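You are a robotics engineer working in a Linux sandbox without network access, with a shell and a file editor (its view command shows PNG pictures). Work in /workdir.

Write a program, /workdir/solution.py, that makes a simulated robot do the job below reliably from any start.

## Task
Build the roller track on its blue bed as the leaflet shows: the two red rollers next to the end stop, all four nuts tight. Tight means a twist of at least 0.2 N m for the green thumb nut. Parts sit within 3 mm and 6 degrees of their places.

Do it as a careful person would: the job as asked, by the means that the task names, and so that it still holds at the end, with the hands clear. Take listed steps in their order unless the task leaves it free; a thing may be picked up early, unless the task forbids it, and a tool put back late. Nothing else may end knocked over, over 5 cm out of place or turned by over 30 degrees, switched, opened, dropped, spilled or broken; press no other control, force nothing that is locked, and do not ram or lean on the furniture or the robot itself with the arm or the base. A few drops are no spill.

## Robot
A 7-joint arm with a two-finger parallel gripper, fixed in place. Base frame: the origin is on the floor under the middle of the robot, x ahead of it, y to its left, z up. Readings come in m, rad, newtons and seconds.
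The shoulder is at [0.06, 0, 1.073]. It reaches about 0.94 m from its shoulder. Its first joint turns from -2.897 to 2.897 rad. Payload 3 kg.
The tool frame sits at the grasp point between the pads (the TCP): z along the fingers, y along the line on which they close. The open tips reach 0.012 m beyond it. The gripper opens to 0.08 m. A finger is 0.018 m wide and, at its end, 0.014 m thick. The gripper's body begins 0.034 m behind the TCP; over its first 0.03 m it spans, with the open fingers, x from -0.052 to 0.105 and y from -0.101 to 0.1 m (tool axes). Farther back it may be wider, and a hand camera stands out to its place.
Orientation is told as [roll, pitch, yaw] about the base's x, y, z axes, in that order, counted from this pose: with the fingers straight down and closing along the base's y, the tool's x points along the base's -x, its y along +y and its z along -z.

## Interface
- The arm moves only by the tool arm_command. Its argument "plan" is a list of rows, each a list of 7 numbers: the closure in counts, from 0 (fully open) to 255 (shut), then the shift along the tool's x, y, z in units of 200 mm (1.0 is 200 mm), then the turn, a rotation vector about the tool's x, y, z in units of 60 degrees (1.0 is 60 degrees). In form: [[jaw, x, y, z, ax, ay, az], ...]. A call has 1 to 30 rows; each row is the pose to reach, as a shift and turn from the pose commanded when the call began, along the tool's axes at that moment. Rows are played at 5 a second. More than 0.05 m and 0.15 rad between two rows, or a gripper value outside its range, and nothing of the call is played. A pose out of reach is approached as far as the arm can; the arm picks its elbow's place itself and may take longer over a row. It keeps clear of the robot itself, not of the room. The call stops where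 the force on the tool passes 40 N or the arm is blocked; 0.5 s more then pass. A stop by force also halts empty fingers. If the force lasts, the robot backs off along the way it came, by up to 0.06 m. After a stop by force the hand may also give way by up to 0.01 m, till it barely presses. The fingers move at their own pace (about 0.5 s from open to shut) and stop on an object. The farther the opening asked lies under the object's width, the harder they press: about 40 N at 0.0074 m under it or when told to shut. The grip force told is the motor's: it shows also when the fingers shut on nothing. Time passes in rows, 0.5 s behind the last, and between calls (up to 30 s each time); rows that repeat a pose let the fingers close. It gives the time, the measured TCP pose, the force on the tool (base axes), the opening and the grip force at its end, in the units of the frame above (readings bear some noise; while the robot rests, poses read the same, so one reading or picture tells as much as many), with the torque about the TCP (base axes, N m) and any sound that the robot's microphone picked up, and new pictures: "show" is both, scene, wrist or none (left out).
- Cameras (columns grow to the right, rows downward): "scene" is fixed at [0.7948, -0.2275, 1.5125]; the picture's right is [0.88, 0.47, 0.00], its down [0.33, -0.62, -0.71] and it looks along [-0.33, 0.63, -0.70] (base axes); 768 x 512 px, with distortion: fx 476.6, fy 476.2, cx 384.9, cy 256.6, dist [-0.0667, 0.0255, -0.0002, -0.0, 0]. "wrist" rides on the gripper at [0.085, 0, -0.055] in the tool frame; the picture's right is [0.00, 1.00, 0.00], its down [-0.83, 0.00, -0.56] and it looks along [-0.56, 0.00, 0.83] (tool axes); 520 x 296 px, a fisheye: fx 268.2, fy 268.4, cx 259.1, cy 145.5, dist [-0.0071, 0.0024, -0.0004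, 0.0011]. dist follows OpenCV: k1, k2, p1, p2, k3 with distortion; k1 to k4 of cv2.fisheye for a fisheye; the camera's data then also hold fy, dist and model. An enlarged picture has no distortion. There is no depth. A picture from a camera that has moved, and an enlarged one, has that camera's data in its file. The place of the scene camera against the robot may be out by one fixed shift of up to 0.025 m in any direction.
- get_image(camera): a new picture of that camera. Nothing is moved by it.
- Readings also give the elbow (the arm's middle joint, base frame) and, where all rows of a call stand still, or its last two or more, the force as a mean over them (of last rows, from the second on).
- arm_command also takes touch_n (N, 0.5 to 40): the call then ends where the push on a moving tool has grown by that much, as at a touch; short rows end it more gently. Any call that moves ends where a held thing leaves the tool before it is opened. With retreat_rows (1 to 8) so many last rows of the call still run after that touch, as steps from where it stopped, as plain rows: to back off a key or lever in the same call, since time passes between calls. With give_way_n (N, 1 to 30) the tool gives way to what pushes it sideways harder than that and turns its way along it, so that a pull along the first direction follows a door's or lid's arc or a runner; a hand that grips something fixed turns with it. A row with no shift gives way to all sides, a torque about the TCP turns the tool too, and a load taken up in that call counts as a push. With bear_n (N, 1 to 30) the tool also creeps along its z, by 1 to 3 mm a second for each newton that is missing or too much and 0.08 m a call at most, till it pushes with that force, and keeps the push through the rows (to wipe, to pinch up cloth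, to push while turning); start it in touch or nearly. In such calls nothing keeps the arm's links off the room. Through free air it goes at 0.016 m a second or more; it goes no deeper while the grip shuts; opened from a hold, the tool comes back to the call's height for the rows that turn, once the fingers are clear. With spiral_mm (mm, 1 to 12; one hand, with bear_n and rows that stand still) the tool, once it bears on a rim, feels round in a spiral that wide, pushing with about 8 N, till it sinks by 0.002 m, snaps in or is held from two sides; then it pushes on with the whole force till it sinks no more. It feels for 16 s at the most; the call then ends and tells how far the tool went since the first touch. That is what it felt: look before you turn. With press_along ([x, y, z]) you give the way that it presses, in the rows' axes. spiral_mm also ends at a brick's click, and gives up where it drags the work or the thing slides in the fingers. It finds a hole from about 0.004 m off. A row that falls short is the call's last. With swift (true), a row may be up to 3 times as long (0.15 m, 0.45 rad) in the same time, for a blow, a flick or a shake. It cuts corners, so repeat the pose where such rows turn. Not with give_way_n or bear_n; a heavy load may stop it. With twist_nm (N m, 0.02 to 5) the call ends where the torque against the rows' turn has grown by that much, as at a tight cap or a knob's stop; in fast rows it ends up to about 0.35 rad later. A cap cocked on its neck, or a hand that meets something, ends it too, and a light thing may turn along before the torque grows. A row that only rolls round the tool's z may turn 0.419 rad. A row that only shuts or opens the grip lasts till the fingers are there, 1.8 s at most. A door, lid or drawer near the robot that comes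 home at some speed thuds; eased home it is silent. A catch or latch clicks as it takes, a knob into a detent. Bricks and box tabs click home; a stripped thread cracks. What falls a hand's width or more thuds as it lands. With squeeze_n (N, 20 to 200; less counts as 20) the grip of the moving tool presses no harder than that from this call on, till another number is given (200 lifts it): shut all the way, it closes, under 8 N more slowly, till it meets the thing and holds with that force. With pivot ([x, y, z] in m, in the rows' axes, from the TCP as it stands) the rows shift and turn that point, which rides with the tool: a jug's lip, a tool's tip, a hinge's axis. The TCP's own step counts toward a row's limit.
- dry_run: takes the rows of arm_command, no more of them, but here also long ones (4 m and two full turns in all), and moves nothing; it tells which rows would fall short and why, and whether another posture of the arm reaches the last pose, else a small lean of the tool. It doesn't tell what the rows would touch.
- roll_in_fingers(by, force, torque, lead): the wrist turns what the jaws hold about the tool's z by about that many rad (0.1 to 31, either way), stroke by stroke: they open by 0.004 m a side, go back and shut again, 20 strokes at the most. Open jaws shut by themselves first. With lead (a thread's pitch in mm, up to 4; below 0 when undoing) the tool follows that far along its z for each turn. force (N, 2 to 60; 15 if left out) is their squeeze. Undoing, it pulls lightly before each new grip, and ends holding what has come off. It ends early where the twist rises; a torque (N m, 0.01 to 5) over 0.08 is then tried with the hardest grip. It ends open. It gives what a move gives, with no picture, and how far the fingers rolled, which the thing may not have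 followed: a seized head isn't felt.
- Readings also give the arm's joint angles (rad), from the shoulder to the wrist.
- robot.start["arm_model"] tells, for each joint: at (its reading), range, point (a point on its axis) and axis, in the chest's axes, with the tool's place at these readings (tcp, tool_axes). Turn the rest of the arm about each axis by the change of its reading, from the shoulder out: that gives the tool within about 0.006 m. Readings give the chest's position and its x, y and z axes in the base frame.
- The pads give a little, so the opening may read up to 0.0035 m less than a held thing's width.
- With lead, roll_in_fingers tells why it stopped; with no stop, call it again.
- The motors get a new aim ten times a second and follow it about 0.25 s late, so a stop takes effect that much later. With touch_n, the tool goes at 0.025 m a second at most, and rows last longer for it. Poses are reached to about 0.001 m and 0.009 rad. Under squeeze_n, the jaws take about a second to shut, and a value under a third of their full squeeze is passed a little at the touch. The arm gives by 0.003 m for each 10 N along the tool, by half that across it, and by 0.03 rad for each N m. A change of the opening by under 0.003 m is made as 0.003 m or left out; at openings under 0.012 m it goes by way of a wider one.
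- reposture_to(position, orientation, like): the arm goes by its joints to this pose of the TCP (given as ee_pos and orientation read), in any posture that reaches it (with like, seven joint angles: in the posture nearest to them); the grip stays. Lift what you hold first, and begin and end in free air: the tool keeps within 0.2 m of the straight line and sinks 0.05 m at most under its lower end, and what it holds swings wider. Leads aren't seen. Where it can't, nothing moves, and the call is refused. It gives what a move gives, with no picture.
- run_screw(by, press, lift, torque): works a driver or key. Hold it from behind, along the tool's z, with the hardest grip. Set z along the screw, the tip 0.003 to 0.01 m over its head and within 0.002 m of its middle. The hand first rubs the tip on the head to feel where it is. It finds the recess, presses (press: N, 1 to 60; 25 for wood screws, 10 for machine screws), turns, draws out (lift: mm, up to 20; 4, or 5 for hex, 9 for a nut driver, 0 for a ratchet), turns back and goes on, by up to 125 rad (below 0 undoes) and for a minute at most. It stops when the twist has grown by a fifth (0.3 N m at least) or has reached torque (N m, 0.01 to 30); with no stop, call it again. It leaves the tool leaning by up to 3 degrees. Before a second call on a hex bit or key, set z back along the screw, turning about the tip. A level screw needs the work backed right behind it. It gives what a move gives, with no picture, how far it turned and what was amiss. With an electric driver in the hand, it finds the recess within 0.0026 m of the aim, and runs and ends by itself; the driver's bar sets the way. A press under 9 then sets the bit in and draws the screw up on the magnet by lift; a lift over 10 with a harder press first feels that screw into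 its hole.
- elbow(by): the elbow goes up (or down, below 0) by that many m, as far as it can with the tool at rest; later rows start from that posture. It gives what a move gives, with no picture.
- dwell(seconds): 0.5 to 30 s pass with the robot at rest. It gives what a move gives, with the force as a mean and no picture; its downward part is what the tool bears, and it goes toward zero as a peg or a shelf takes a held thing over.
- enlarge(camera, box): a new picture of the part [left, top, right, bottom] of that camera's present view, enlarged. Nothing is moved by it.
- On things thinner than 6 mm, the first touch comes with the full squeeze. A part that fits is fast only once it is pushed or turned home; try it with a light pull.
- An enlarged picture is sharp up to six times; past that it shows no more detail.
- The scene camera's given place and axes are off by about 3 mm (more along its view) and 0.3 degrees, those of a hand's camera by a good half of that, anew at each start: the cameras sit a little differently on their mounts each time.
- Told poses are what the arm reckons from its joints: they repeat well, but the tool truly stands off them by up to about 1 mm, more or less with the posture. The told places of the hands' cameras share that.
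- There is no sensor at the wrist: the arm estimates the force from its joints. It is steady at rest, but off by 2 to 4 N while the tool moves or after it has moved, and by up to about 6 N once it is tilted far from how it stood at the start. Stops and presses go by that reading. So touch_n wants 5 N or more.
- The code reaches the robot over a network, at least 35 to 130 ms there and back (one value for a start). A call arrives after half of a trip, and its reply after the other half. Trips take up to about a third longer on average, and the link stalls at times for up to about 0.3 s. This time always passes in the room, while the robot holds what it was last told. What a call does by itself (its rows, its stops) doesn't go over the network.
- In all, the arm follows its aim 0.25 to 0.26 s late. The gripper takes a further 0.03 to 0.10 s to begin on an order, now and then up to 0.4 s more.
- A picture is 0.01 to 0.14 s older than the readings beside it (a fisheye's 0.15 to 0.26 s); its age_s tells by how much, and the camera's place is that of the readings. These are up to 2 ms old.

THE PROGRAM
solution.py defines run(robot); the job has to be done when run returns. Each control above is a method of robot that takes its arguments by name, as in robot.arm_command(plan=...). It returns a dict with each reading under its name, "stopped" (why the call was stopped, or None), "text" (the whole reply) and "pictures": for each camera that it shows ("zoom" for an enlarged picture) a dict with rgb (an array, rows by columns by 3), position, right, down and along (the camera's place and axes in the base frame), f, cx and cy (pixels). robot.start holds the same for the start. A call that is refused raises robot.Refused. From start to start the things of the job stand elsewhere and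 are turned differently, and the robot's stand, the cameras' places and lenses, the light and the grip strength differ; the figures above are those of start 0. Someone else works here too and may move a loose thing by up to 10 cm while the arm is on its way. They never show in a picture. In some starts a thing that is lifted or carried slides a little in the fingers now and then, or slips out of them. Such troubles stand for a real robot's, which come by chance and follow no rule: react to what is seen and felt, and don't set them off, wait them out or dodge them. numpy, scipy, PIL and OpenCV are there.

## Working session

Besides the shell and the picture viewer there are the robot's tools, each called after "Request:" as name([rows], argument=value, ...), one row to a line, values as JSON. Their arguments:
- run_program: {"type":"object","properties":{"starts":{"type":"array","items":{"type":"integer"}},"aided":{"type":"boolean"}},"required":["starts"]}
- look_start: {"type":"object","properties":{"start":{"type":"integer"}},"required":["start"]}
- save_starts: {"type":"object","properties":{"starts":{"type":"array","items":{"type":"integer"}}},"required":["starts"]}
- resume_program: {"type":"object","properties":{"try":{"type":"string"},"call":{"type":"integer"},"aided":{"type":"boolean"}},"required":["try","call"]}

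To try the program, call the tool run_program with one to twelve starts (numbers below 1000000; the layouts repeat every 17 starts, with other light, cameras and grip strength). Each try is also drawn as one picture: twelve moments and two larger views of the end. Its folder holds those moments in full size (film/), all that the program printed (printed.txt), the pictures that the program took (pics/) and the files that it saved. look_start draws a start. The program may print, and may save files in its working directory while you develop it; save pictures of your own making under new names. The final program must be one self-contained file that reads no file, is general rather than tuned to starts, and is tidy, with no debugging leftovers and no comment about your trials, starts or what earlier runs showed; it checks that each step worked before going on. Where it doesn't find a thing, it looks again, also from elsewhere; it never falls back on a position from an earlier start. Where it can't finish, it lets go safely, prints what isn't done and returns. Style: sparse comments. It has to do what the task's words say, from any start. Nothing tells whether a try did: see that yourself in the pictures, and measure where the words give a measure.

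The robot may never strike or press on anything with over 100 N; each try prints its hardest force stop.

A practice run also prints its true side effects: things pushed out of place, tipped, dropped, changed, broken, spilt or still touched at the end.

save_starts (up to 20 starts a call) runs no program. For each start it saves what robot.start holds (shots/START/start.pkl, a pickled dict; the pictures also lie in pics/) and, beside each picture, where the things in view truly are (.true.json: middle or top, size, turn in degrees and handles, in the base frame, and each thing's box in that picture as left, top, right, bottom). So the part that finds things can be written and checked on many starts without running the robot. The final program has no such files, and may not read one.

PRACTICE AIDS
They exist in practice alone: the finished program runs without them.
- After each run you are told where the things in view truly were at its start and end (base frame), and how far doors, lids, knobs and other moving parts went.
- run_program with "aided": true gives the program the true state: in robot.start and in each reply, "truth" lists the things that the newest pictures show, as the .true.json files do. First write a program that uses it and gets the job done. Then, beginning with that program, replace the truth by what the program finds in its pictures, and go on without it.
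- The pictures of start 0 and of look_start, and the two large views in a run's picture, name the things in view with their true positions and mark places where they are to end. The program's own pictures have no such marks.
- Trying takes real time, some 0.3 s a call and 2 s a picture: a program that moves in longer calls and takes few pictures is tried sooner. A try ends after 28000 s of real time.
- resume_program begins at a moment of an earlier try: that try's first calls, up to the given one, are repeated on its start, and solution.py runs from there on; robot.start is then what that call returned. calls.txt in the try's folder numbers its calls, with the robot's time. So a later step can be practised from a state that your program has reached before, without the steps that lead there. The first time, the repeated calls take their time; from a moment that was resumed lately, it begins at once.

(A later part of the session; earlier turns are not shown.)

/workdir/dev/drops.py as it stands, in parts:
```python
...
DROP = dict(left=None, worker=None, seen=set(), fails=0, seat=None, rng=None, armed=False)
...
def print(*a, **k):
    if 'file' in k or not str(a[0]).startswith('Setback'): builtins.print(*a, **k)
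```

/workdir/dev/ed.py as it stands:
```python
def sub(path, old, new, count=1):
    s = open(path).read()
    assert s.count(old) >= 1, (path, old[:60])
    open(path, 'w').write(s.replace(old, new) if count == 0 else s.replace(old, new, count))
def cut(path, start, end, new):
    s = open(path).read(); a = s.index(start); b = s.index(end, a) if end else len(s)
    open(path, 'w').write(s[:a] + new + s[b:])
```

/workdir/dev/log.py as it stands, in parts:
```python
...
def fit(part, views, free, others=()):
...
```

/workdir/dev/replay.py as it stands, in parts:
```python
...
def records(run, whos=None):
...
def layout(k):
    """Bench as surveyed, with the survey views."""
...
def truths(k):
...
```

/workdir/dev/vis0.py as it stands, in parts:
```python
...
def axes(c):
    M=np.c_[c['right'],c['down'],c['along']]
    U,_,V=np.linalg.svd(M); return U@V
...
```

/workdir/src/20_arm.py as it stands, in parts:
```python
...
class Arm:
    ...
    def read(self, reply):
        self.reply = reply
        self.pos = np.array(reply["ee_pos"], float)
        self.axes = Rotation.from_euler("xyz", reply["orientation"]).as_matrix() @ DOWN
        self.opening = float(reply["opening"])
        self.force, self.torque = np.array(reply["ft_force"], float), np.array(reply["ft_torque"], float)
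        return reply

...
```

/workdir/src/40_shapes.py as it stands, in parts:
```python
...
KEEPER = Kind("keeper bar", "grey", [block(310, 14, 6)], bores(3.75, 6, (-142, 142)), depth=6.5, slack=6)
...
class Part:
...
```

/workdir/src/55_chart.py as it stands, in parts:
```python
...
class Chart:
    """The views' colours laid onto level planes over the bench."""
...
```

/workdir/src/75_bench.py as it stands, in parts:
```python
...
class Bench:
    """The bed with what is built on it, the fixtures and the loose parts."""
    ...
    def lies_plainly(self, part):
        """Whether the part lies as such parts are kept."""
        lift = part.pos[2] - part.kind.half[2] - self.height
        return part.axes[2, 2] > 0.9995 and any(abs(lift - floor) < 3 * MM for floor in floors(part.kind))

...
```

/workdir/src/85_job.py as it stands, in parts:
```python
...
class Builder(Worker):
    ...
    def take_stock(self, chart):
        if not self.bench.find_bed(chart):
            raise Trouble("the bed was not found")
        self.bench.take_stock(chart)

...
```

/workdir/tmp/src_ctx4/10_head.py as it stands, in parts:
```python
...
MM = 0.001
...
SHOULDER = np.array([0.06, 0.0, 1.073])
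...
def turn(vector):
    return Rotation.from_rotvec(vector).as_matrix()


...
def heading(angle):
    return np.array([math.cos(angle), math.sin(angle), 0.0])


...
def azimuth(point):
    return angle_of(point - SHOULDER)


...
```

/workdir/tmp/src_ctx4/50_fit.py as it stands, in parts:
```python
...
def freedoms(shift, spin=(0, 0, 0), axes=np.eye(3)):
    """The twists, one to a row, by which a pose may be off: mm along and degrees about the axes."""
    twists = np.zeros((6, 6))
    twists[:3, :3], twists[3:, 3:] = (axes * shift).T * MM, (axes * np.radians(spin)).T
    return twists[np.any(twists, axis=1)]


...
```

```bash
cd /workdir; cat > tmp/t1.py <<'E'
exec(open('/workdir/dev/replay.py').read())
for run in ('023_start397', '023_start407', '023_start396', '023_start399'):
    for r in records(run, 'is_filled'):
        if r['part'].kind is KEEPER and abs(r['part'].pos[2] - .781) < .003:
            t = r['part']; out = []
            for roll, lift in ((0, 0), (14, 3), (-14, 3)):
                g = Part(KEEPER, t.pos + lift * MM * Z, t.axes @ turn(math.radians(roll) * X))
                p, q = fit(g, r['views'], freedoms((1, 1, 4), (8, 1.5, .5), t.axes), r['others'])
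                out.append(f'q{q:.2f} dz{(p.pos[2] - t.pos[2]) * 1e3:.1f} roll{math.degrees(p.axes[2, 1]):.0f}')
            print(run[-3:], r['call'], f"was{r['q']:.2f}", ' | '.join(out))
E
cat > tmp/t2.py <<'E'
exec(open('/workdir/dev/replay.py').read())
for k in map(int, sys.argv[1:]):
    b, V = layout(k); old = b.loose; t0 = time.time()
    n = Bench(); n.height, n.bed, n.leaflet = b.height, b.bed, b.leaflet
    n.take_stock(Chart(V, SHOULDER * [1, 1, 0] + 0.5 * heading(azimuth(b.bed.pos)) + b.height * Z, 0.62))
    T = truths(k); bad = []
    for p in n.loose:
        d = min([np.linalg.norm(t.pos - p.pos) for t in T + old if t.kind is p.kind])
        if d > .004 or not n.lies_plainly(p): bad.append(f'{p.kind.name[:3]} d{d * 1e3:.0f} up{p.upright} z{(p.pos[2] - b.height) * 1e3:.0f}')
    print(k, len(n.loose), bad, f'{time.time() - t0:.0f}s', flush=True)
E
(python3 tmp/t1.py > tmp/m1.txt 2>&1; timeout 400 python3 tmp/t2.py 0 1 2 3 4 5 6 >> tmp/m1.txt 2>&1) & timeout 500 python3 tmp/t2.py 7 8 9 10 11 12 13 14 15 16 > tmp/m2.txt 2>&1; wait; cat tmp/m1.txt tmp/m2.txt | cut -c1-200
```

```text
397 282 was0.55 q0.93 dz2.7 roll-13 | q0.77 dz0.8 roll18 | q0.93 dz2.7 roll-13
397 309 was0.75 q0.94 dz2.5 roll-12 | q0.69 dz-0.2 roll14 | q0.94 dz2.5 roll-13
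397 336 was0.76 q0.93 dz2.5 roll-12 | q0.70 dz-0.1 roll16 | q0.93 dz2.5 roll-13
397 363 was0.76 q0.92 dz2.5 roll-12 | q0.70 dz0.1 roll16 | q0.92 dz2.5 roll-13
397 390 was0.76 q0.94 dz2.5 roll-12 | q0.68 dz0.3 roll16 | q0.94 dz2.5 roll-13
397 417 was0.75 q0.94 dz2.4 roll-12 | q0.70 dz-0.4 roll16 | q0.94 dz2.4 roll-13
397 444 was0.75 q0.93 dz2.6 roll-12 | q0.68 dz0.5 roll16 | q0.93 dz2.6 roll-13
397 471 was0.74 q0.92 dz2.8 roll-12 | q0.72 dz0.3 roll16 | q0.91 dz2.8 roll-13
397 498 was0.77 q0.94 dz2.5 roll-12 | q0.71 dz-0.3 roll15 | q0.94 dz2.5 roll-13
397 525 was0.73 q0.92 dz2.6 roll-13 | q0.70 dz0.1 roll15 | q0.92 dz2.6 roll-13
397 552 was0.75 q0.94 dz2.5 roll-12 | q0.69 dz0.5 roll16 | q0.94 dz2.5 roll-13
397 579 was0.76 q0.94 dz2.5 roll-12 | q0.69 dz0.1 roll16 | q0.94 dz2.5 roll-12
397 606 was0.74 q0.93 dz2.5 roll-13 | q0.69 dz0.4 roll16 | q0.93 dz2.5 roll-13
407 286 was0.97 q0.97 dz-0.2 roll-1 | q0.97 dz-0.2 roll-1 | q0.97 dz-0.2 roll-1
407 320 was0.68 q0.92 dz2.1 roll11 | q0.91 dz2.2 roll11 | q0.57 dz5.0 roll-20
407 347 was0.68 q0.91 dz2.9 roll12 | q0.92 dz2.9 roll13 | q0.69 dz3.7 roll-18
407 355 was0.67 q0.93 dz2.6 roll13 | q0.93 dz2.6 roll13 | q0.69 dz3.3 roll-18
396 280 was0.98 q0.98 dz-0.3 roll-1 | q0.99 dz-0.3 roll-1 | q0.98 dz-0.3 roll-1
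396 313 was0.93 q0.91 dz-0.1 roll1 | q0.91 dz-0.1 roll2 | q0.93 dz-0.1 roll1
399 276 was0.96 q0.96 dz-0.2 roll-1 | q0.96 dz-0.2 roll-1 | q0.96 dz-0.2 roll-1
399 307 was0.95 q0.94 dz-0.2 roll1 | q0.94 dz-0.1 roll2 | q0.95 dz-0.2 roll0
0 19 [] 60s
1 19 [] 67s
2 19 [] 84s
3 19 [] 68s
4 19 [] 78s
7 19 [] 67s
8 19 [] 50s
9 19 [] 53s
10 19 ['gui d0 upFalse z7'] 56s
11 19 [] 91s
12 19 [] 68s
13 19 ['gui d0 upTrue z17'] 68s
```

```bash
cd /workdir; pkill -f t2.py
timeout 300 python3 -m cProfile -s cumtime tmp/t2.py 5 2>&1 | head -32 | cut -c1-120
```

```text
5 19 [] 73s
         9337155 function calls (9311418 primitive calls) in 74.488 seconds

   Ordered by: cumulative time

   ncalls  tottime  percall  cumtime  percall filename:lineno(function)
    529/1    0.072    0.000   74.492   74.492 {built-in method builtins.exec}
        1    0.001    0.001   74.492   74.492 t2.py:1(<module>)
        1    0.000    0.000   71.430   71.430 <string>:1129(take_stock)
        7    0.003    0.000   71.208   10.173 <string>:1111(find_loose)
       38    0.003    0.000   56.268    1.481 <string>:1047(identify)
       78    0.004    0.000   56.208    0.721 <string>:622(fit)
11950/3010    0.021    0.000   30.685    0.010 {built-in method builtins.max}
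      114    0.000    0.000   30.680    0.269 <string>:618(best_of)
      269    0.003    0.000   30.678    0.114 <string>:629(<genexpr>)
      193    0.480    0.002   30.675    0.159 <string>:591(refine)
       76    0.045    0.001   24.162    0.318 <string>:571(rough_fits)
      419    0.008    0.000   24.061    0.057 {built-in method builtins.sum}
     1006    0.054    0.000   24.053    0.024 <string>:581(<genexpr>)
      789    4.454    0.006   23.911    0.030 <string>:549(edge_evidence)
   358661   18.432    0.000   18.432    0.000 {method 'reduce' of 'numpy.ufunc' objects}
     2956    0.376    0.000   16.648    0.006 <string>:472(outline)
        7    1.020    0.146   14.529    2.076 <string>:724(candidates)
     2660    2.999    0.001   13.081    0.005 <string>:531(match_edges)
     2956    0.492    0.000   10.494    0.004 <string>:486(hidden)
    16698    4.941    0.000    9.134    0.001 <string>:249(project)
    34982    0.073    0.000    8.687    0.000 {method 'sum' of 'numpy.ndarray' objects}
    34982    0.032    0.000    8.614    0.000 _methods.py:49(_sum)
      326    7.412    0.023    7.412    0.023 {filter2D}
   185004    2.915    0.000    7.168    0.000 _linalg.py:2623(norm)
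    12754    0.194    0.000    6.838    0.001 <string>:468(hides)
        8    0.809    0.101    6.302    0.788 <string>:701(layer)
```

Request:
run_program(starts=[408,409,410,411,412,413,414,415,416,417,418,419], aided=true)

```text
start 408: the program ran to its end; ended at 3479 s after 1545 calls; force stops 1, the hardest at 40 N; side effects: none; picture: runs/024_start408/film.png
truly, at the start (base frame, m): track bed middle [0.519, 0.534, 0.783], turned -52.0 degrees; steel roller middle [0.166, 0.627, 0.764], turned -131.0 degrees; steel roller middle [0.351, 0.837, 0.764], turned -131.0 degrees; steel roller middle [0.24, 0.711, 0.764], turned -131.0 degrees; steel roller middle [0.277, 0.753, 0.764], turned -131.0 degrees; red brake roller middle [0.203, 0.669, 0.764], turned -131.0 degrees; red brake roller middle [0.314, 0.795, 0.764], turned -131.0 degrees; keeper bar middle [0.342, 0.365, 0.753], turned -50.0 degrees; yellow guide rail middle [0.396, 0.409, 0.756], turned -50.0 degrees; keeper bar middle [0.369, 0.387, 0.753], turned -50.0 degrees; yellow guide rail middle [0.424, 0.432, 0.756], turned -50.0 degrees; short spacer middle [0.571, 0.161, 0.749], turned 46.0 degrees; short spacer middle [0.783, 0.141, 0.749], turned 177.0 degrees; short spacer middle [0.526, 0.165, 0.749], turned 42.0 degrees; short spacer middle [0.797, 0.445, 0.749], turned -49.0 degrees; end stop middle [0.636, 0.228, 0.77], turned 33.0 degrees
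truly, at the end (base frame, m): track bed middle [0.519, 0.534, 0.783], turned -51.0 degrees; steel roller middle [0.437, 0.638, 0.773], turned 129.0 degrees; steel roller middle [0.523, 0.53, 0.773], turned 128.0 degrees; steel roller middle [0.466, 0.602, 0.773], turned 129.0 degrees; steel roller middle [0.495, 0.566, 0.773], turned 129.0 degrees; red brake roller middle [0.58, 0.457, 0.773], turned 128.0 degrees; red brake roller middle [0.552, 0.493, 0.773], turned 129.0 degrees; keeper bar middle [0.562, 0.59, 0.781], turned -52.0 degrees; yellow guide rail middle [0.561, 0.589, 0.808], turned -51.0 degrees; keeper bar middle [0.455, 0.505, 0.781], turned -51.0 degrees; yellow guide rail middle [0.455, 0.504, 0.808], turned -52.0 degrees; short spacer middle [0.474, 0.7, 0.793], turned 40.0 degrees; short spacer middle [0.543, 0.394, 0.793], turned -162.0 degrees; short spacer middle [0.367, 0.616, 0.793], turned 66.0 degrees; short spacer middle [0.65, 0.478, 0.793], turned -75.0 degrees; end stop middle [0.699, 0.302, 0.79], turned 154.0 degrees
truly, parts that move: blue box right front ear turns from 90 (shut) to 0 (open) degrees: -0 at the start, -0 to -0 on the way, -0 at the end; blue box right side turns from 90 (shut) to 0 (open) degrees: 0 at the start, 0 to 0 on the way, 0 at the end; blue box inner wall turns from 90 (shut) to 0 (open) degrees: -0 at the start, -0 to -0 on the way, -0 at the end; blue box wall top turns from 90 (shut) to 0 (open) degrees: -0 at the start, -0 to -0 on the way, -0 at the end
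giveup thumb nut
giveup end stop
The track is built.

start 409: the program ran to its end; ended at 2430 s after 972 calls; force stops 0; side effects: none; picture: runs/024_start409/film.png
truly, at the start (base frame, m): track bed middle [0.481, 0.545, 0.783], turned -42.0 degrees; steel roller middle [0.117, 0.6, 0.764], turned -134.0 degrees; steel roller middle [0.311, 0.802, 0.764], turned -134.0 degrees; steel roller middle [0.195, 0.681, 0.764], turned -134.0 degrees; steel roller middle [0.234, 0.721, 0.764], turned -134.0 degrees; red brake roller middle [0.156, 0.64, 0.764], turned -134.0 degrees; red brake roller middle [0.273, 0.761, 0.764], turned -134.0 degrees; keeper bar middle [0.319, 0.399, 0.753], turned -44.0 degrees; yellow guide rail middle [0.367, 0.45, 0.756], turned -44.0 degrees; keeper bar middle [0.343, 0.424, 0.753], turned -44.0 degrees; yellow guide rail middle [0.392, 0.476, 0.756], turned -44.0 degrees; short spacer middle [0.675, 0.191, 0.749], turned 76.0 degrees; short spacer middle [0.76, 0.371, 0.749], turned 67.0 degrees; short spacer middle [0.628, 0.291, 0.749], turned 110.0 degrees; short spacer middle [0.779, 0.114, 0.749], turned -143.0 degrees; end stop middle [0.544, 0.181, 0.77], turned -6.0 degrees
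truly, at the end (base frame, m): track bed middle [0.481, 0.545, 0.783], turned -42.0 degrees; steel roller middle [0.385, 0.635, 0.773], turned 138.0 degrees; steel roller middle [0.487, 0.542, 0.773], turned 137.0 degrees; steel roller middle [0.418, 0.604, 0.773], turned 138.0 degrees; steel roller middle [0.452, 0.573, 0.773], turned 138.0 degrees; red brake roller middle [0.554, 0.479, 0.773], turned -42.0 degrees; red brake roller middle [0.509, 0.525, 0.785], turned 120.0 degrees; keeper bar middle [0.509, 0.592, 0.8], turned -41.0 degrees; yellow guide rail middle [0.367, 0.45, 0.756], turned -44.0 degrees; keeper bar middle [0.345, 0.425, 0.753], turned -44.0 degrees; yellow guide rail middle [0.392, 0.476, 0.756], turned -44.0 degrees; short spacer middle [0.675, 0.191, 0.749], turned 76.0 degrees; short spacer middle [0.76, 0.371, 0.749], turned 67.0 degrees; short spacer middle [0.631, 0.262, 0.749], turned 102.0 degrees; short spacer middle [0.779, 0.114, 0.749], turned -143.0 degrees; end stop middle [0.594, 0.466, 0.798], turned -42.0 degrees
giveup red roller
giveup keeper bar
giveup end stop
The track is built.

start 410: the program ran to its end; ended at 2716 s after 1010 calls; force stops 0; side effects: none; picture: runs/024_start410/film.png
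truly, at the start (base frame, m): track bed middle [0.589, 0.363, 0.783], turned -43.0 degrees; steel roller middle [0.282, 0.496, 0.764], turned -137.0 degrees; steel roller middle [0.486, 0.688, 0.764], turned -137.0 degrees; steel roller middle [0.364, 0.573, 0.764], turned -137.0 degrees; steel roller middle [0.404, 0.611, 0.764], turned -137.0 degrees; red brake roller middle [0.323, 0.534, 0.764], turned -137.0 degrees; red brake roller middle [0.445, 0.65, 0.764], turned -137.0 degrees; keeper bar middle [0.416, 0.218, 0.753], turned -49.0 degrees; yellow guide rail middle [0.469, 0.263, 0.756], turned -49.0 degrees; keeper bar middle [0.442, 0.24, 0.753], turned -49.0 degrees; yellow guide rail middle [0.496, 0.287, 0.756], turned -49.0 degrees; short spacer middle [0.902, -0.06, 0.749], turned 100.0 degrees; short spacer middle [0.749, -0.128, 0.749], turned -70.0 degrees; short spacer middle [0.648, -0.022, 0.749], turned -135.0 degrees; short spacer middle [0.837, 0.2, 0.749], turned 114.0 degrees; end stop middle [0.779, -0.051, 0.77], turned -67.0 degrees
truly, at the end (base frame, m): track bed middle [0.589, 0.363, 0.783], turned -43.0 degrees; steel roller middle [0.445, 0.493, 0.759], turned -74.0 degrees; steel roller middle [0.561, 0.391, 0.773], turned 137.0 degrees; steel roller middle [0.494, 0.454, 0.773], turned -43.0 degrees; steel roller middle [0.527, 0.422, 0.773], turned 137.0 degrees; red brake roller middle [0.627, 0.328, 0.773], turned 137.0 degrees; red brake roller middle [0.661, 0.295, 0.773], turned 137.0 degrees; keeper bar middle [0.624, 0.424, 0.781], turned -43.0 degrees; yellow guide rail middle [0.796, 0.054, 0.746], turned -19.0 degrees; keeper bar middle [0.53, 0.324, 0.781], turned -43.0 degrees; yellow guide rail middle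 [0.496, 0.287, 0.756], turned -49.0 degrees; short spacer middle [0.633, 0.227, 0.793], turned 146.0 degrees; short spacer middle [0.427, 0.422, 0.793], turned -40.0 degrees; short spacer middle [0.463, 0.352, 0.749], turned -95.0 degrees; short spacer middle [0.52, 0.521, 0.793], turned 160.0 degrees; end stop middle [0.702, 0.255, 0.778], turned -44.0 degrees
giveup steel roller
giveup spacer
The track is built.

start 411: the program ran to its end; ended at 3256 s after 1345 calls; force stops 0; side effects: none; picture: runs/024_start411/film.png
truly, at the start (base frame, m): track bed middle [0.435, 0.502, 0.783], turned -44.0 degrees; steel roller middle [0.099, 0.65, 0.764], turned -134.0 degrees; steel roller middle [0.294, 0.851, 0.764], turned -134.0 degrees; steel roller middle [0.177, 0.731, 0.764], turned -134.0 degrees; steel roller middle [0.216, 0.771, 0.764], turned -134.0 degrees; red brake roller middle [0.138, 0.69, 0.764], turned -134.0 degrees; red brake roller middle [0.255, 0.811, 0.764], turned -134.0 degrees; keeper bar middle [0.266, 0.34, 0.753], turned -46.0 degrees; yellow guide rail middle [0.316, 0.389, 0.756], turned -46.0 degrees; keeper bar middle [0.291, 0.364, 0.753], turned -46.0 degrees; yellow guide rail middle [0.217, 0.61, 0.746], turned 41.0 degrees; short spacer middle [0.443, 0.152, 0.749], turned -6.0 degrees; short spacer middle [0.564, 0.549, 0.749], turned 66.0 degrees; short spacer middle [0.56, 0.329, 0.749], turned -154.0 degrees; short spacer middle [0.48, 0.126, 0.749], turned 20.0 degrees; end stop middle [0.612, 0.175, 0.77], turned -144.0 degrees
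truly, at the end (base frame, m): track bed middle [0.434, 0.501, 0.783], turned -44.0 degrees; steel roller middle [0.34, 0.593, 0.773], turned -44.0 degrees; steel roller middle [0.405, 0.529, 0.773], turned 136.0 degrees; steel roller middle [0.373, 0.561, 0.773], turned -44.0 degrees; steel roller middle [0.342, 0.674, 0.754], turned -42.0 degrees; red brake roller middle [0.139, 0.691, 0.764], turned -134.0 degrees; red brake roller middle [0.098, 0.65, 0.764], turned -134.0 degrees; keeper bar middle [0.267, 0.342, 0.753], turned -46.0 degrees; yellow guide rail middle [0.316, 0.389, 0.756], turned -46.0 degrees; keeper bar middle [0.489, 0.469, 0.772], turned -42.0 degrees; yellow guide rail middle [0.214, 0.613, 0.746], turned 43.0 degrees; short spacer middle [0.443, 0.152, 0.749], turned -6.0 degrees; short spacer middle [0.48, 0.126, 0.749], turned 20.0 degrees; end stop middle [0.612, 0.181, 0.77], turned -58.0 degrees; green thumb nut middle [0.674, 0.28, 0.747], turned 102.0 degrees; green thumb nut middle [0.658, 0.36, 0.747], turned 126.0 degrees
giveup steel roller
giveup red roller
giveup red roller
giveup keeper bar
giveup end stop
The track is built.

start 412: the program ran to its end; ended at 1756 s after 712 calls; force stops 0; side effects: none; picture: runs/024_start412/film.png
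truly, at the start (base frame, m): track bed middle [0.791, 0.085, 0.783], turned -102.0 degrees; steel roller middle [0.55, 0.384, 0.764], turned -179.0 degrees; steel roller middle [0.83, 0.387, 0.764], turned -179.0 degrees; steel roller middle [0.662, 0.385, 0.764], turned -179.0 degrees; steel roller middle [0.718, 0.386, 0.764], turned -179.0 degrees; red brake roller middle [0.606, 0.385, 0.764], turned -179.0 degrees; red brake roller middle [0.774, 0.386, 0.764], turned -179.0 degrees; keeper bar middle [0.539, 0.063, 0.753], turned -87.0 degrees; yellow guide rail middle [0.609, 0.066, 0.756], turned -87.0 degrees; keeper bar middle [0.574, 0.064, 0.753], turned -87.0 degrees; yellow guide rail middle [0.645, 0.068, 0.756], turned -87.0 degrees; short spacer middle [0.819, -0.411, 0.749], turned 152.0 degrees; short spacer middle [0.623, -0.329, 0.749], turned 99.0 degrees; short spacer middle [0.553, -0.26, 0.749], turned 179.0 degrees; short spacer middle [0.638, -0.253, 0.749], turned -18.0 degrees; end stop middle [0.796, -0.333, 0.77], turned 6.0 degrees
truly, at the end (base frame, m): track bed middle [0.791, 0.085, 0.783], turned -102.0 degrees; steel roller middle [0.818, 0.214, 0.773], turned 78.0 degrees; steel roller middle [0.79, 0.079, 0.773], turned -102.0 degrees; steel roller middle [0.809, 0.169, 0.773], turned 78.0 degrees; steel roller middle [0.799, 0.124, 0.773], turned -101.0 degrees; red brake roller middle [0.772, -0.012, 0.773], turned 78.0 degrees; red brake roller middle [0.78, 0.034, 0.773], turned -102.0 degrees; keeper bar middle [0.861, 0.088, 0.781], turned -102.0 degrees; yellow guide rail middle [0.609, 0.066, 0.756], turned -87.0 degrees; keeper bar middle [0.727, 0.115, 0.781], turned -102.0 degrees; yellow guide rail middle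 [0.645, 0.068, 0.756], turned -87.0 degrees; short spacer middle [0.699, -0.024, 0.793], turned 132.0 degrees; short spacer middle [0.756, 0.254, 0.793], turned -131.0 degrees; short spacer middle [0.89, 0.227, 0.793], turned -2.0 degrees; end stop middle [0.759, -0.068, 0.778], turned 79.0 degrees; green thumb nut middle [0.744, -0.198, 0.747], turned 64.0 degrees
giveup spacer
The track is built.

start 413: the program ran to its end; ended at 3237 s after 1391 calls; force stops 0; side effects: none; picture: runs/024_start413/film.png
truly, at the start (base frame, m): track bed middle [0.538, 0.473, 0.783], turned -45.0 degrees; steel roller middle [0.175, 0.608, 0.764], turned -141.0 degrees; steel roller middle [0.394, 0.783, 0.764], turned -141.0 degrees; steel roller middle [0.263, 0.678, 0.764], turned -141.0 degrees; steel roller middle [0.306, 0.713, 0.764], turned -141.0 degrees; red brake roller middle [0.219, 0.643, 0.764], turned -141.0 degrees; red brake roller middle [0.35, 0.748, 0.764], turned -141.0 degrees; keeper bar middle [0.37, 0.335, 0.753], turned -42.0 degrees; yellow guide rail middle [0.417, 0.387, 0.756], turned -42.0 degrees; keeper bar middle [0.393, 0.361, 0.753], turned -42.0 degrees; yellow guide rail middle [0.332, 0.569, 0.746], turned 48.0 degrees; short spacer middle [0.683, 0.042, 0.749], turned 19.0 degrees; short spacer middle [0.561, 0.275, 0.749], turned 127.0 degrees; short spacer middle [0.507, 0.219, 0.749], turned 54.0 degrees; short spacer middle [0.538, 0.143, 0.749], turned 142.0 degrees; end stop middle [0.832, 0.178, 0.77], turned 94.0 degrees
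truly, at the end (base frame, m): track bed middle [0.539, 0.473, 0.783], turned -45.0 degrees; steel roller middle [0.445, 0.566, 0.773], turned 135.0 degrees; steel roller middle [0.543, 0.468, 0.773], turned -45.0 degrees; steel roller middle [0.478, 0.534, 0.773], turned 135.0 degrees; steel roller middle [0.51, 0.501, 0.773], turned -45.0 degrees; red brake roller middle [0.576, 0.436, 0.773], turned 135.0 degrees; red brake roller middle [0.609, 0.403, 0.773], turned 135.0 degrees; keeper bar middle [0.576, 0.532, 0.781], turned -45.0 degrees; yellow guide rail middle [0.478, 0.437, 0.808], turned -45.0 degrees; keeper bar middle [0.478, 0.436, 0.781], turned -45.0 degrees; yellow guide rail middle [0.575, 0.533, 0.808], turned -45.0 degrees; short spacer middle [0.675, 0.432, 0.793], turned 49.0 degrees; short spacer middle [0.378, 0.537, 0.793], turned 54.0 degrees; short spacer middle [0.474, 0.633, 0.793], turned 172.0 degrees; end stop middle [0.624, 0.379, 0.778], turned 135.0 degrees; green thumb nut middle [0.675, 0.432, 0.821], turned -55.0 degrees
truly, parts that move: blue box right front ear turns from 90 (shut) to 0 (open) degrees: -0 at the start, -0 to -0 on the way, -0 at the end; blue box right side turns from 90 (shut) to 0 (open) degrees: 0 at the start, 0 to 0 on the way, 0 at the end; blue box inner wall turns from 90 (shut) to 0 (open) degrees: -0 at the start, -0 to -0 on the way, -0 at the end; blue box wall top turns from 90 (shut) to 0 (open) degrees: -0 at the start, -0 to -0 on the way, -0 at the end
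giveup thumb nut
giveup thumb nut
giveup thumb nut
giveup end stop
The track is built.

start 414: the program ran to its end; ended at 3179 s after 1208 calls; force stops 0; side effects: none; picture: runs/024_start414/film.png
truly, at the start (base frame, m): track bed middle [0.554, 0.535, 0.783], turned -41.0 degrees; steel roller middle [0.194, 0.586, 0.764], turned -125.0 degrees; steel roller middle [0.356, 0.814, 0.764], turned -125.0 degrees; steel roller middle [0.259, 0.677, 0.764], turned -125.0 degrees; steel roller middle [0.291, 0.723, 0.764], turned -125.0 degrees; red brake roller middle [0.226, 0.632, 0.764], turned -125.0 degrees; red brake roller middle [0.324, 0.768, 0.764], turned -125.0 degrees; keeper bar middle [0.385, 0.379, 0.753], turned -42.0 degrees; yellow guide rail middle [0.432, 0.431, 0.756], turned -42.0 degrees; keeper bar middle [0.409, 0.405, 0.753], turned -42.0 degrees; yellow guide rail middle [0.457, 0.458, 0.756], turned -42.0 degrees; short spacer middle [0.733, 0.368, 0.749], turned 126.0 degrees; short spacer middle [0.543, 0.276, 0.749], turned 171.0 degrees; short spacer middle [0.832, 0.217, 0.749], turned 83.0 degrees; short spacer middle [0.548, 0.199, 0.749], turned -174.0 degrees; end stop middle [0.669, 0.181, 0.77], turned -157.0 degrees
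truly, at the end (base frame, m): track bed middle [0.555, 0.537, 0.783], turned -40.0 degrees; steel roller middle [0.456, 0.623, 0.773], turned 140.0 degrees; steel roller middle [0.561, 0.534, 0.773], turned 140.0 degrees; steel roller middle [0.491, 0.593, 0.773], turned 140.0 degrees; steel roller middle [0.525, 0.562, 0.773], turned -40.0 degrees; red brake roller middle [0.596, 0.504, 0.773], turned -40.0 degrees; red brake roller middle [0.36, 0.593, 0.76], turned -179.0 degrees; keeper bar middle [0.657, 0.478, 0.777], turned -43.0 degrees; yellow guide rail middle [0.431, 0.429, 0.756], turned -40.0 degrees; keeper bar middle [0.588, 0.599, 0.781], turned -40.0 degrees; yellow guide rail middle [0.459, 0.459, 0.752], turned -31.0 degrees; short spacer middle [0.733, 0.368, 0.749], turned 126.0 degrees; short spacer middle [0.543, 0.276, 0.749], turned 171.0 degrees; short spacer middle [0.832, 0.217, 0.749], turned 83.0 degrees; short spacer middle [0.548, 0.199, 0.749], turned -174.0 degrees; end stop middle [0.68, 0.151, 0.77], turned -158.0 degrees
giveup red roller
giveup keeper bar
giveup end stop
The track is built.

start 415: the program ran to its end; ended at 1384 s after 633 calls; force stops 0; side effects: none; picture: runs/024_start415/film.png
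truly, at the start (base frame, m): track bed middle [0.399, 0.538, 0.783], turned -44.0 degrees; steel roller middle [0.0, 0.63, 0.764], turned -145.0 degrees; steel roller middle [0.229, 0.791, 0.764], turned -145.0 degrees; steel roller middle [0.092, 0.695, 0.764], turned -145.0 degrees; steel roller middle [0.138, 0.727, 0.764], turned -145.0 degrees; red brake roller middle [0.046, 0.663, 0.764], turned -145.0 degrees; red brake roller middle [0.183, 0.759, 0.764], turned -145.0 degrees; keeper bar middle [0.206, 0.398, 0.753], turned -45.0 degrees; yellow guide rail middle [0.256, 0.447, 0.756], turned -45.0 degrees; keeper bar middle [0.231, 0.422, 0.753], turned -45.0 degrees; yellow guide rail middle [0.281, 0.472, 0.756], turned -45.0 degrees; short spacer middle [0.486, 0.265, 0.749], turned -107.0 degrees; short spacer middle [0.688, 0.423, 0.749], turned 108.0 degrees; short spacer middle [0.474, 0.317, 0.749], turned 95.0 degrees; short spacer middle [0.629, 0.3, 0.749], turned -13.0 degrees; end stop middle [0.684, 0.224, 0.77], turned 177.0 degrees
truly, at the end (base frame, m): track bed middle [0.397, 0.536, 0.783], turned -45.0 degrees; steel roller middle [0.304, 0.629, 0.773], turned 135.0 degrees; steel roller middle [0.402, 0.532, 0.773], turned 135.0 degrees; steel roller middle [0.337, 0.597, 0.773], turned 135.0 degrees; steel roller middle [0.368, 0.564, 0.773], turned 135.0 degrees; red brake roller middle [0.434, 0.499, 0.773], turned 135.0 degrees; red brake roller middle [0.466, 0.466, 0.773], turned 135.0 degrees; keeper bar middle [0.408, 0.494, 0.79], turned -8.0 degrees; yellow guide rail middle [0.256, 0.447, 0.756], turned -45.0 degrees; keeper bar middle [0.434, 0.596, 0.781], turned -45.0 degrees; yellow guide rail middle [0.281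, 0.472, 0.756], turned -45.0 degrees; short spacer middle [0.486, 0.265, 0.749], turned -107.0 degrees; short spacer middle [0.688, 0.423, 0.749], turned 108.0 degrees; short spacer middle [0.474, 0.317, 0.749], turned 95.0 degrees; short spacer middle [0.629, 0.3, 0.749], turned -13.0 degrees; end stop middle [0.507, 0.425, 0.778], turned 135.0 degrees
giveup keeper bar
The track is built.

start 416: the program ran to its end; ended at 2967 s after 994 calls; force stops 0; side effects: none; picture: runs/024_start416/film.png
truly, at the start (base frame, m): track bed middle [0.533, 0.407, 0.783], turned -46.0 degrees; steel roller middle [0.196, 0.495, 0.764], turned -126.0 degrees; steel roller middle [0.361, 0.721, 0.764], turned -126.0 degrees; steel roller middle [0.262, 0.585, 0.764], turned -126.0 degrees; steel roller middle [0.295, 0.63, 0.764], turned -126.0 degrees; red brake roller middle [0.229, 0.54, 0.764], turned -126.0 degrees; red brake roller middle [0.328, 0.675, 0.764], turned -126.0 degrees; keeper bar middle [0.392, 0.243, 0.753], turned -43.0 degrees; yellow guide rail middle [0.441, 0.294, 0.756], turned -43.0 degrees; keeper bar middle [0.417, 0.269, 0.753], turned -43.0 degrees; yellow guide rail middle [0.465, 0.321, 0.756], turned -43.0 degrees; short spacer middle [0.819, -0.027, 0.749], turned 70.0 degrees; short spacer middle [0.434, 0.151, 0.749], turned -139.0 degrees; short spacer middle [0.705, 0.393, 0.749], turned -51.0 degrees; short spacer middle [0.536, 0.085, 0.749], turned 51.0 degrees; end stop middle [0.632, 0.064, 0.77], turned -52.0 degrees
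truly, at the end (base frame, m): track bed middle [0.533, 0.407, 0.783], turned -46.0 degrees; steel roller middle [0.366, 0.58, 0.754], turned -36.0 degrees; steel roller middle [0.569, 0.565, 0.754], turned -119.0 degrees; steel roller middle [0.442, 0.502, 0.773], turned 134.0 degrees; steel roller middle [0.474, 0.468, 0.773], turned 134.0 degrees; red brake roller middle [0.601, 0.335, 0.773], turned 134.0 degrees; red brake roller middle [0.57, 0.37, 0.773], turned -46.0 degrees; keeper bar middle [0.571, 0.466, 0.781], turned -46.0 degrees; yellow guide rail middle [0.441, 0.294, 0.756], turned -43.0 degrees; keeper bar middle [0.482, 0.409, 0.79], turned -46.0 degrees; yellow guide rail middle [0.465, 0.32, 0.756], turned -43.0 degrees; short spacer middle [0.819, -0.027, 0.749], turned 70.0 degrees; short spacer middle [0.434, 0.151, 0.749], turned -139.0 degrees; short spacer middle [0.705, 0.393, 0.749], turned -51.0 degrees; short spacer middle [0.536, 0.085, 0.749], turned 51.0 degrees; end stop middle [0.641, 0.293, 0.778], turned -46.0 degrees
giveup steel roller
giveup steel roller
giveup keeper bar
The track is built.

start 417: the program ran to its end; ended at 2442 s after 981 calls; force stops 0; side effects: none; picture: runs/024_start417/film.png
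truly, at the start (base frame, m): track bed middle [0.509, 0.467, 0.783], turned -42.0 degrees; steel roller middle [0.176, 0.549, 0.764], turned -127.0 degrees; steel roller middle [0.346, 0.772, 0.764], turned -127.0 degrees; steel roller middle [0.244, 0.638, 0.764], turned -127.0 degrees; steel roller middle [0.278, 0.683, 0.764], turned -127.0 degrees; red brake roller middle [0.21, 0.594, 0.764], turned -127.0 degrees; red brake roller middle [0.312, 0.727, 0.764], turned -127.0 degrees; keeper bar middle [0.331, 0.302, 0.753], turned -54.0 degrees; yellow guide rail middle [0.388, 0.342, 0.756], turned -54.0 degrees; keeper bar middle [0.359, 0.322, 0.753], turned -54.0 degrees; yellow guide rail middle [0.417, 0.363, 0.756], turned -54.0 degrees; short spacer middle [0.735, 0.289, 0.749], turned -124.0 degrees; short spacer middle [0.826, 0.125, 0.749], turned -79.0 degrees; short spacer middle [0.757, 0.343, 0.749], turned -44.0 degrees; short spacer middle [0.512, 0.197, 0.749], turned 117.0 degrees; end stop middle [0.571, 0.123, 0.77], turned -130.0 degrees
truly, at the end (base frame, m): track bed middle [0.509, 0.467, 0.783], turned -42.0 degrees; steel roller middle [0.413, 0.557, 0.773], turned 137.0 degrees; steel roller middle [0.514, 0.462, 0.773], turned -42.0 degrees; steel roller middle [0.445, 0.524, 0.773], turned -43.0 degrees; steel roller middle [0.479, 0.493, 0.773], turned -42.0 degrees; red brake roller middle [0.5, 0.481, 0.788], turned -42.0 degrees; red brake roller middle [0.547, 0.431, 0.773], turned -42.0 degrees; keeper bar middle [0.475, 0.387, 0.743], turned -43.0 degrees; yellow guide rail middle [0.388, 0.342, 0.756], turned -54.0 degrees; keeper bar middle [0.36, 0.323, 0.753], turned -53.0 degrees; yellow guide rail middle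 [0.417, 0.364, 0.756], turned -54.0 degrees; short spacer middle [0.735, 0.289, 0.749], turned -124.0 degrees; short spacer middle [0.826, 0.125, 0.749], turned -79.0 degrees; short spacer middle [0.757, 0.343, 0.749], turned -44.0 degrees; short spacer middle [0.512, 0.197, 0.749], turned 117.0 degrees; end stop middle [0.624, 0.361, 0.778], turned -42.0 degrees
giveup red roller
giveup keeper bar
The track is built.

start 418: the program ran to its end; ended at 3870 s after 1657 calls; force stops 0; side effects: none; picture: runs/024_start418/film.png
truly, at the start (base frame, m): track bed middle [0.438, 0.438, 0.783], turned -45.0 degrees; steel roller middle [0.121, 0.538, 0.764], turned -132.0 degrees; steel roller middle [0.308, 0.747, 0.764], turned -132.0 degrees; steel roller middle [0.196, 0.621, 0.764], turned -132.0 degrees; steel roller middle [0.233, 0.663, 0.764], turned -132.0 degrees; red brake roller middle [0.158, 0.58, 0.764], turned -132.0 degrees; red brake roller middle [0.27, 0.705, 0.764], turned -132.0 degrees; keeper bar middle [0.238, 0.301, 0.753], turned -47.0 degrees; yellow guide rail middle [0.288, 0.349, 0.756], turned -47.0 degrees; keeper bar middle [0.263, 0.325, 0.753], turned -47.0 degrees; yellow guide rail middle [0.366, 0.353, 0.747], turned -46.0 degrees; short spacer middle [0.683, 0.056, 0.749], turned -107.0 degrees; short spacer middle [0.546, 0.127, 0.749], turned -65.0 degrees; short spacer middle [0.549, 0.009, 0.749], turned 173.0 degrees; short spacer middle [0.829, 0.184, 0.749], turned 144.0 degrees; end stop middle [0.703, 0.003, 0.77], turned -54.0 degrees
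truly, at the end (base frame, m): track bed middle [0.438, 0.438, 0.783], turned -46.0 degrees; steel roller middle [0.442, 0.433, 0.773], turned 134.0 degrees; steel roller middle [0.308, 0.747, 0.764], turned -132.0 degrees; steel roller middle [0.379, 0.5, 0.773], turned 134.0 degrees; steel roller middle [0.41, 0.466, 0.773], turned 134.0 degrees; red brake roller middle [0.474, 0.4, 0.773], turned 134.0 degrees; red brake roller middle [0.507, 0.367, 0.773], turned 134.0 degrees; keeper bar middle [0.475, 0.497, 0.781], turned -46.0 degrees; yellow guide rail middle [0.475, 0.498, 0.808], turned -46.0 degrees; keeper bar middle [0.377, 0.402, 0.781], turned 134.0 degrees; yellow guide rail middle [0.378, 0.403, 0.808], turned 134.0 degrees; short spacer middle [0.478, 0.301, 0.793], turned -75.0 degrees; short spacer middle [0.375, 0.599, 0.793], turned -5.0 degrees; short spacer middle [0.278, 0.504, 0.793], turned -119.0 degrees; short spacer middle [0.574, 0.395, 0.793], turned 172.0 degrees; end stop middle [0.546, 0.326, 0.778], turned -46.0 degrees
truly, parts that move: blue box inner wall turns from 90 (shut) to 0 (open) degrees: -0 at the start, -0 to -0 on the way, -0 at the end; blue box right front ear turns from 90 (shut) to 0 (open) degrees: -0 at the start, -0 to -0 on the way, -0 at the end; blue box wall top turns from 90 (shut) to 0 (open) degrees: -0 at the start, -0 to -0 on the way, -0 at the end; blue box front wall turns from 90 (shut) to 0 (open) degrees: -0 at the start, -0 to -0 on the way, -0 at the end
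giveup thumb nut
The track is built.

start 419: the program ran to its end; ended at 2470 s after 949 calls; force stops 0; side effects: none; picture: runs/024_start419/film.png
truly, at the start (base frame, m): track bed middle [0.545, 0.508, 0.783], turned -38.0 degrees; steel roller middle [0.158, 0.548, 0.764], turned -134.0 degrees; steel roller middle [0.351, 0.75, 0.764], turned -134.0 degrees; steel roller middle [0.235, 0.629, 0.764], turned -134.0 degrees; steel roller middle [0.274, 0.669, 0.764], turned -134.0 degrees; red brake roller middle [0.196, 0.588, 0.764], turned -134.0 degrees; red brake roller middle [0.312, 0.71, 0.764], turned -134.0 degrees; keeper bar middle [0.433, 0.277, 0.753], turned -43.0 degrees; yellow guide rail middle [0.481, 0.328, 0.756], turned -43.0 degrees; keeper bar middle [0.457, 0.303, 0.753], turned -43.0 degrees; yellow guide rail middle [0.506, 0.354, 0.756], turned -43.0 degrees; short spacer middle [0.648, 0.085, 0.749], turned -97.0 degrees; short spacer middle [0.843, 0.188, 0.749], turned -101.0 degrees; short spacer middle [0.622, 0.287, 0.749], turned -51.0 degrees; short spacer middle [0.862, 0.296, 0.749], turned 105.0 degrees; end stop middle [0.76, 0.046, 0.77], turned 162.0 degrees
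truly, at the end (base frame, m): track bed middle [0.545, 0.508, 0.783], turned -38.0 degrees; steel roller middle [0.441, 0.59, 0.773], turned 142.0 degrees; steel roller middle [0.55, 0.504, 0.773], turned -38.0 degrees; steel roller middle [0.477, 0.561, 0.773], turned -38.0 degrees; steel roller middle [0.513, 0.532, 0.773], turned 142.0 degrees; red brake roller middle [0.586, 0.476, 0.773], turned -38.0 degrees; red brake roller middle [0.623, 0.449, 0.773], turned 142.0 degrees; keeper bar middle [0.574, 0.573, 0.781], turned -38.0 degrees; yellow guide rail middle [0.481, 0.328, 0.756], turned -43.0 degrees; keeper bar middle [0.49, 0.465, 0.781], turned -38.0 degrees; yellow guide rail middle [0.506, 0.354, 0.756], turned -43.0 degrees; short spacer middle [0.379, 0.551, 0.793], turned -48.0 degrees; short spacer middle [0.655, 0.413, 0.754], turned -27.0 degrees; short spacer middle [0.461, 0.659, 0.793], turned 82.0 degrees; end stop middle [0.642, 0.422, 0.793], turned 159.0 degrees; green thumb nut middle [0.647, 0.159, 0.747], turned 120.0 degrees
giveup spacer
giveup end stop
The track is built.
```

```bash
cd /workdir; cat > dev/dropsum.py <<'E'
import sys, re, glob, collections
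for f in sorted(glob.glob(f'/workdir/runs/{sys.argv[1]}_start*/log.txt')):
    s = f.split('start')[1][:3]; cur = None; seat = None; ev = []; first = True
    def flush():
        if ev:
            out = []
            for e in ev:
                if out and out[-1][0] == e: out[-1][1] += 1
                else: out.append([e, 1])
            print(s, ' | '.join(e + (f' x{n}' if n > 1 else '') for e, n in out)[:int(sys.argv[2]) if len(sys.argv) > 2 else 260])
        ev.clear()
    for l in open(f):
        m = re.match(r'\[(\d+)\] (\w+) ?(.*)', l)
        if not m: continue
        c, w, r = m.groups()
        if w == 'fill':
            k = r.split(' real')[0]
            if k != seat: flush(); seat = k
        elif w == 'DROP': ev.append(f'{c} DROP ' + re.sub(r' from\(.*?\)', '', r).replace(' roller', '').replace(' bar', '').replace('guide ', '').replace('thumb ', ''))
        elif w == 'TROUBLE':
            t = re.sub(r'^the |there is | in the fingers| out of the fingers|steel |red |thumb |guide |end | bar', '', r)
            if not (ev and 'DROP' in ev[-1] and 'slipped' in t): ev.append((c + ' ' if not ev else '') + t)
        elif w in ('turn_up', 'drag', 'GIVEUP', 'CRASH'): ev.append(w)
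    flush()
E
python3 dev/dropsum.py 024 230
```

```text
408 312 DROP keeper d55 at(38 -209 93) ->
408 424 fingers could not take the spacer
408 486 DROP spacer d236 at(142 -17 154) -> short (182 61 19)0 | fingers could not take the spacer | turn_up | spacer is not where it was seen | turn_up | drag | no spacer can be taken
408 1040 DROP nut d238 at(142 -68 187) -> | nut is not where it was seen
408 1205 nut is not where it was seen | turn_up | fingers could not take the nut | nut is not where it was seen x3 | GIVEUP
408 1345 DROP end stop d86 at(330 -96 152) -> end st(336 -148 12)90 | drag | no stop can be taken | turn_up x2 | stop has shifted | turn_up | arm_command was refused: row 2 steps farther than a row can; nothing moved | turn_up | stop 
409 204 DROP red d478 at(69 -0 118) -> red br(50 3 46)93 | no clear way for the hand | drag | no roller can be taken | drag | no roller can be taken | fingers could not take the roller | GIVEUP
409 404 DROP red d457 at(104 -9 135) -> red br(300 -24 15)90 red br(50 2 46)93 short (318 -107 10)0
409 479 DROP keeper d525 at(0 68 112) -> red br(51 3 46)93 keeper(8 61 62)68 | turn_up | keeper did not go into its place x2 | keeper is not where it was seen | fingers could not take the keeper | GIVEUP
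409 817 DROP end stop d528 at(147 -27 149) -> red br(51 4 45)93 keeper(5 54 60)5 end st(153 19 58)90 | stop is not where it was seen x4 | GIVEUP
410 64 DROP steel d216 at(-245 0 138) -> steel (-251 -6 52)90
410 150 DROP steel d408 at(-69 9 34) -> steel (-156 -40 41)121 steel (-69 -0 33)90
410 253 roller is not where it was seen | no place to look from | roller is not where it was seen x3 | GIVEUP
410 415 DROP red d71 at(-295 110 113) -> steel (-156 -40 41)121
410 478 DROP keeper d110 at(23 -158 174) -> steel (-156 -39 41)121 keeper(-8 -211 13)0 | drag | fingers could not take the keeper
410 617 DROP keeper d188 at(80 -198 267) -> steel (-155 -40 41)121 keeper(44 -188 13)0
410 716 DROP spacer d539 at(-153 -105 114) -> steel (-156 -40 41)121 short (-68 -95 9)0
410 drag | no spacer can be taken | drag | no spacer can be taken | drag | no spacer can be taken | drag | no spacer can be taken | drag | no spacer can be taken | GIVEUP
410 955 DROP end stop d24 at(439 -170 96) -> steel (-178 -4 20)95 end st(439 -171 31)0
411 127 DROP steel d267 at(-72 55 128) -> steel (-169 60 15)90 | drag
411 drag | no roller can be taken | roller is not where it was seen | drag | no roller can be taken | drag | no roller can be taken | roller is not where it was seen | GIVEUP
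411 354 fingers could not take the roller | roller is not where it was seen | fingers could not take the roller | roller is not where it was seen | fingers could not take the roller | GIVEUP
411 524 fingers could not take the roller | roller is not where it was seen | fingers could not take the roller | roller is not where it was seen x2 | GIVEUP
411 670 DROP keeper d87 at(7 -234 111) -> steel (-169 61 15)90 yellow(-219 -72 7)0 | keeper does not sit in its place | turn_up | fingers could not take the keeper | keeper is not where it was seen | turn_up | fingers could not take t
411 908 DROP end stop d543 at(173 -1 91) -> steel (-169 61 15)90 keeper(57 -11 37)11 end st(174 1 49)5 | stop did not go into its place | stop could not be set down | stop did not go into its place x3 | GIVEUP
412 62 DROP steel d71 at(-227 -296 117) ->
412 206 DROP steel d364 at(23 -2 125) -> steel (46 1 38)90 | roller is not where it was seen
412 544 DROP spacer d494 at(139 67 118) -> short (141 27 17)0 | spacer is not where it was seen x2 | no place to look from | spacer is not where it was seen | GIVEUP
413 431 DROP spacer d454 at(152 106 187) -> short (202 75 10)0
413 498 DROP rail d100 at(-194 -128 114) -> yellow(-194 -129 6)0
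413 593 DROP nut d320 at(-35 -96 116) -> | fingers could not take the nut x4 | GIVEUP
413 762 fingers could not take the nut | fingers could not take the nut x4 | GIVEUP
413 911 fingers could not take the nut | fingers could not take the nut x4 | GIVEUP
413 1059 fingers could not take the nut | fingers could not take the nut
413 1236 DROP end stop d495 at(173 -1 153) -> end st(143 -6 39)0 | stop is not where it was seen x2 | drag | no stop can be taken | drag | no stop can be taken | GIVEUP
414 125 DROP steel d28 at(-304 -32 72) ->
414 243 DROP red d253 at(-120 -35 134) -> red br(-166 -82 25)78 yellow(-5 -115 12)2
414 drag | no roller can be taken | roller is not where it was seen | drag | no roller can be taken | roller is not where it was seen | drag | no roller can be taken | GIVEUP
414 458 DROP keeper d404 at(30 26 162) -> keeper(84 7 46)17 yellow(-5 -115 11)2 | keeper is not where it was seen
414 559 no keeper was found | keeper is not where it was seen x2 | no keeper was found | keeper is not where it was seen | GIVEUP
414 752 stop did not go into its place | stop did not go into its place x4 | GIVEUP
415 246 DROP keeper d424 at(1 68 112) -> keeper(33 40 50)180
415 309 no place to look from | no place to look from | drag | no keeper can be taken | keeper is not where it was seen x2 | GIVEUP
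415 441 DROP end stop d24 at(440 -27 95) -> keeper(34 32 50)180 end st(441 -29 31)0 | stop did not go into its place
416 68 DROP steel d352 at(-115 -0 116) -> steel (-212 0 13)90 | fingers could not take the roller
416 180 DROP steel d462 at(62 1 139) -> steel (44 -1 40)90
416 260 DROP steel d339 at(-7 56 132) -> steel (-73 135 13)90 | drag x2 | no roller can be taken | drag x2 | no roller can be taken | drag x2 | no roller can be taken | drag x2 | no roller can be taken | GIVEUP
416 drag x2 | no roller can be taken | drag | no roller can be taken | drag | no roller can be taken | drag | no roller can be taken | drag | no roller can be taken | GIVEUP
416 538 DROP red d288 at(-61 0 138) -> steel (-224 -1 14)90 red br(-25 -42 42)121
416 597 no roller was found | drag | no roller can be taken
416 750 DROP keeper d281 at(-57 27 242) -> steel (-225 -1 13)90 steel (-73 135 13)90 keeper(-21 -36 50)0 | turn_up | drag | no keeper can be taken | turn_up | drag | no keeper can be taken | fingers could not take the keeper | keeper 
416 935 DROP end stop d252 at(157 -30 155) -> steel (-224 -2 14)90 steel (-73 135 14)90 keeper(-20 -36 50)0 end st(232 -69 30)0
417 121 DROP steel d21 at(-299 4 66) ->
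417 218 DROP red d417 at(69 0 118) -> red br(-1 4 49)90 | roller is not where it was seen
417 drag | no roller can be taken | no roller was found x2 | fingers could not take the roller | no roller was found | GIVEUP
417 455 DROP keeper d271 at(80 -62 267) -> red br(0 4 49)90 keeper(46 -83 4)0 | keeper did not go into its place x4 | GIVEUP
417 923 DROP end stop d109 at(250 -140 156) -> red br(1 4 50)90 end st(291 -208 32)0
418 112 DROP steel d350 at(-115 -1 118) -> steel (-115 -0 34)90
418 271 DROP red d473 at(151 9 136) -> red br(91 -2 40)91 | roller is not where it was seen x2
418 436 keeper is not where it was seen
418 498 part slipped
418 587 fingers could not take the spacer
418 645 DROP spacer d73 at(459 -95 103) -> short (460 -96 9)0
418 733 DROP rail d274 at(136 -7 226) -> yellow(205 23 34)12
418 838 part slipped | nut does not get tight | nut is not where it was seen | nut did not go into its place x2 | part slipped | nut is not held squarely | GIVEUP
418 1231 nut is not where it was seen
418 1608 DROP end stop d90 at(514 -114 152) -> end st(514 -115 30)0
419 129 DROP steel d402 at(-23 -0 68) -> steel (-22 -0 33)90
419 190 DROP steel d491 at(23 0 116) -> steel (102 -1 41)90
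419 364 DROP keeper d89 at(73 -217 113) -> | hand was stopped on its way up
419 529 DROP spacer d470 at(66 58 138) -> short (160 -7 14)90
419 turn_up | 629 DROP spacer d271 at(142 -68 114) -> short (160 -6 15)90 short (143 -40 18)0 | turn_up | spacer is not where it was seen | turn_up x2 | drag x2 | no spacer can be taken | turn_up | spacer is not where it was seen x2 |
419 801 DROP end stop d497 at(93 -0 153) -> short (163 -9 15)90 short (143 -40 18)0 end st(147 -9 54)39 | stop is not where it was seen x2 | no place to look from | stop is not where it was seen | GIVEUP
```

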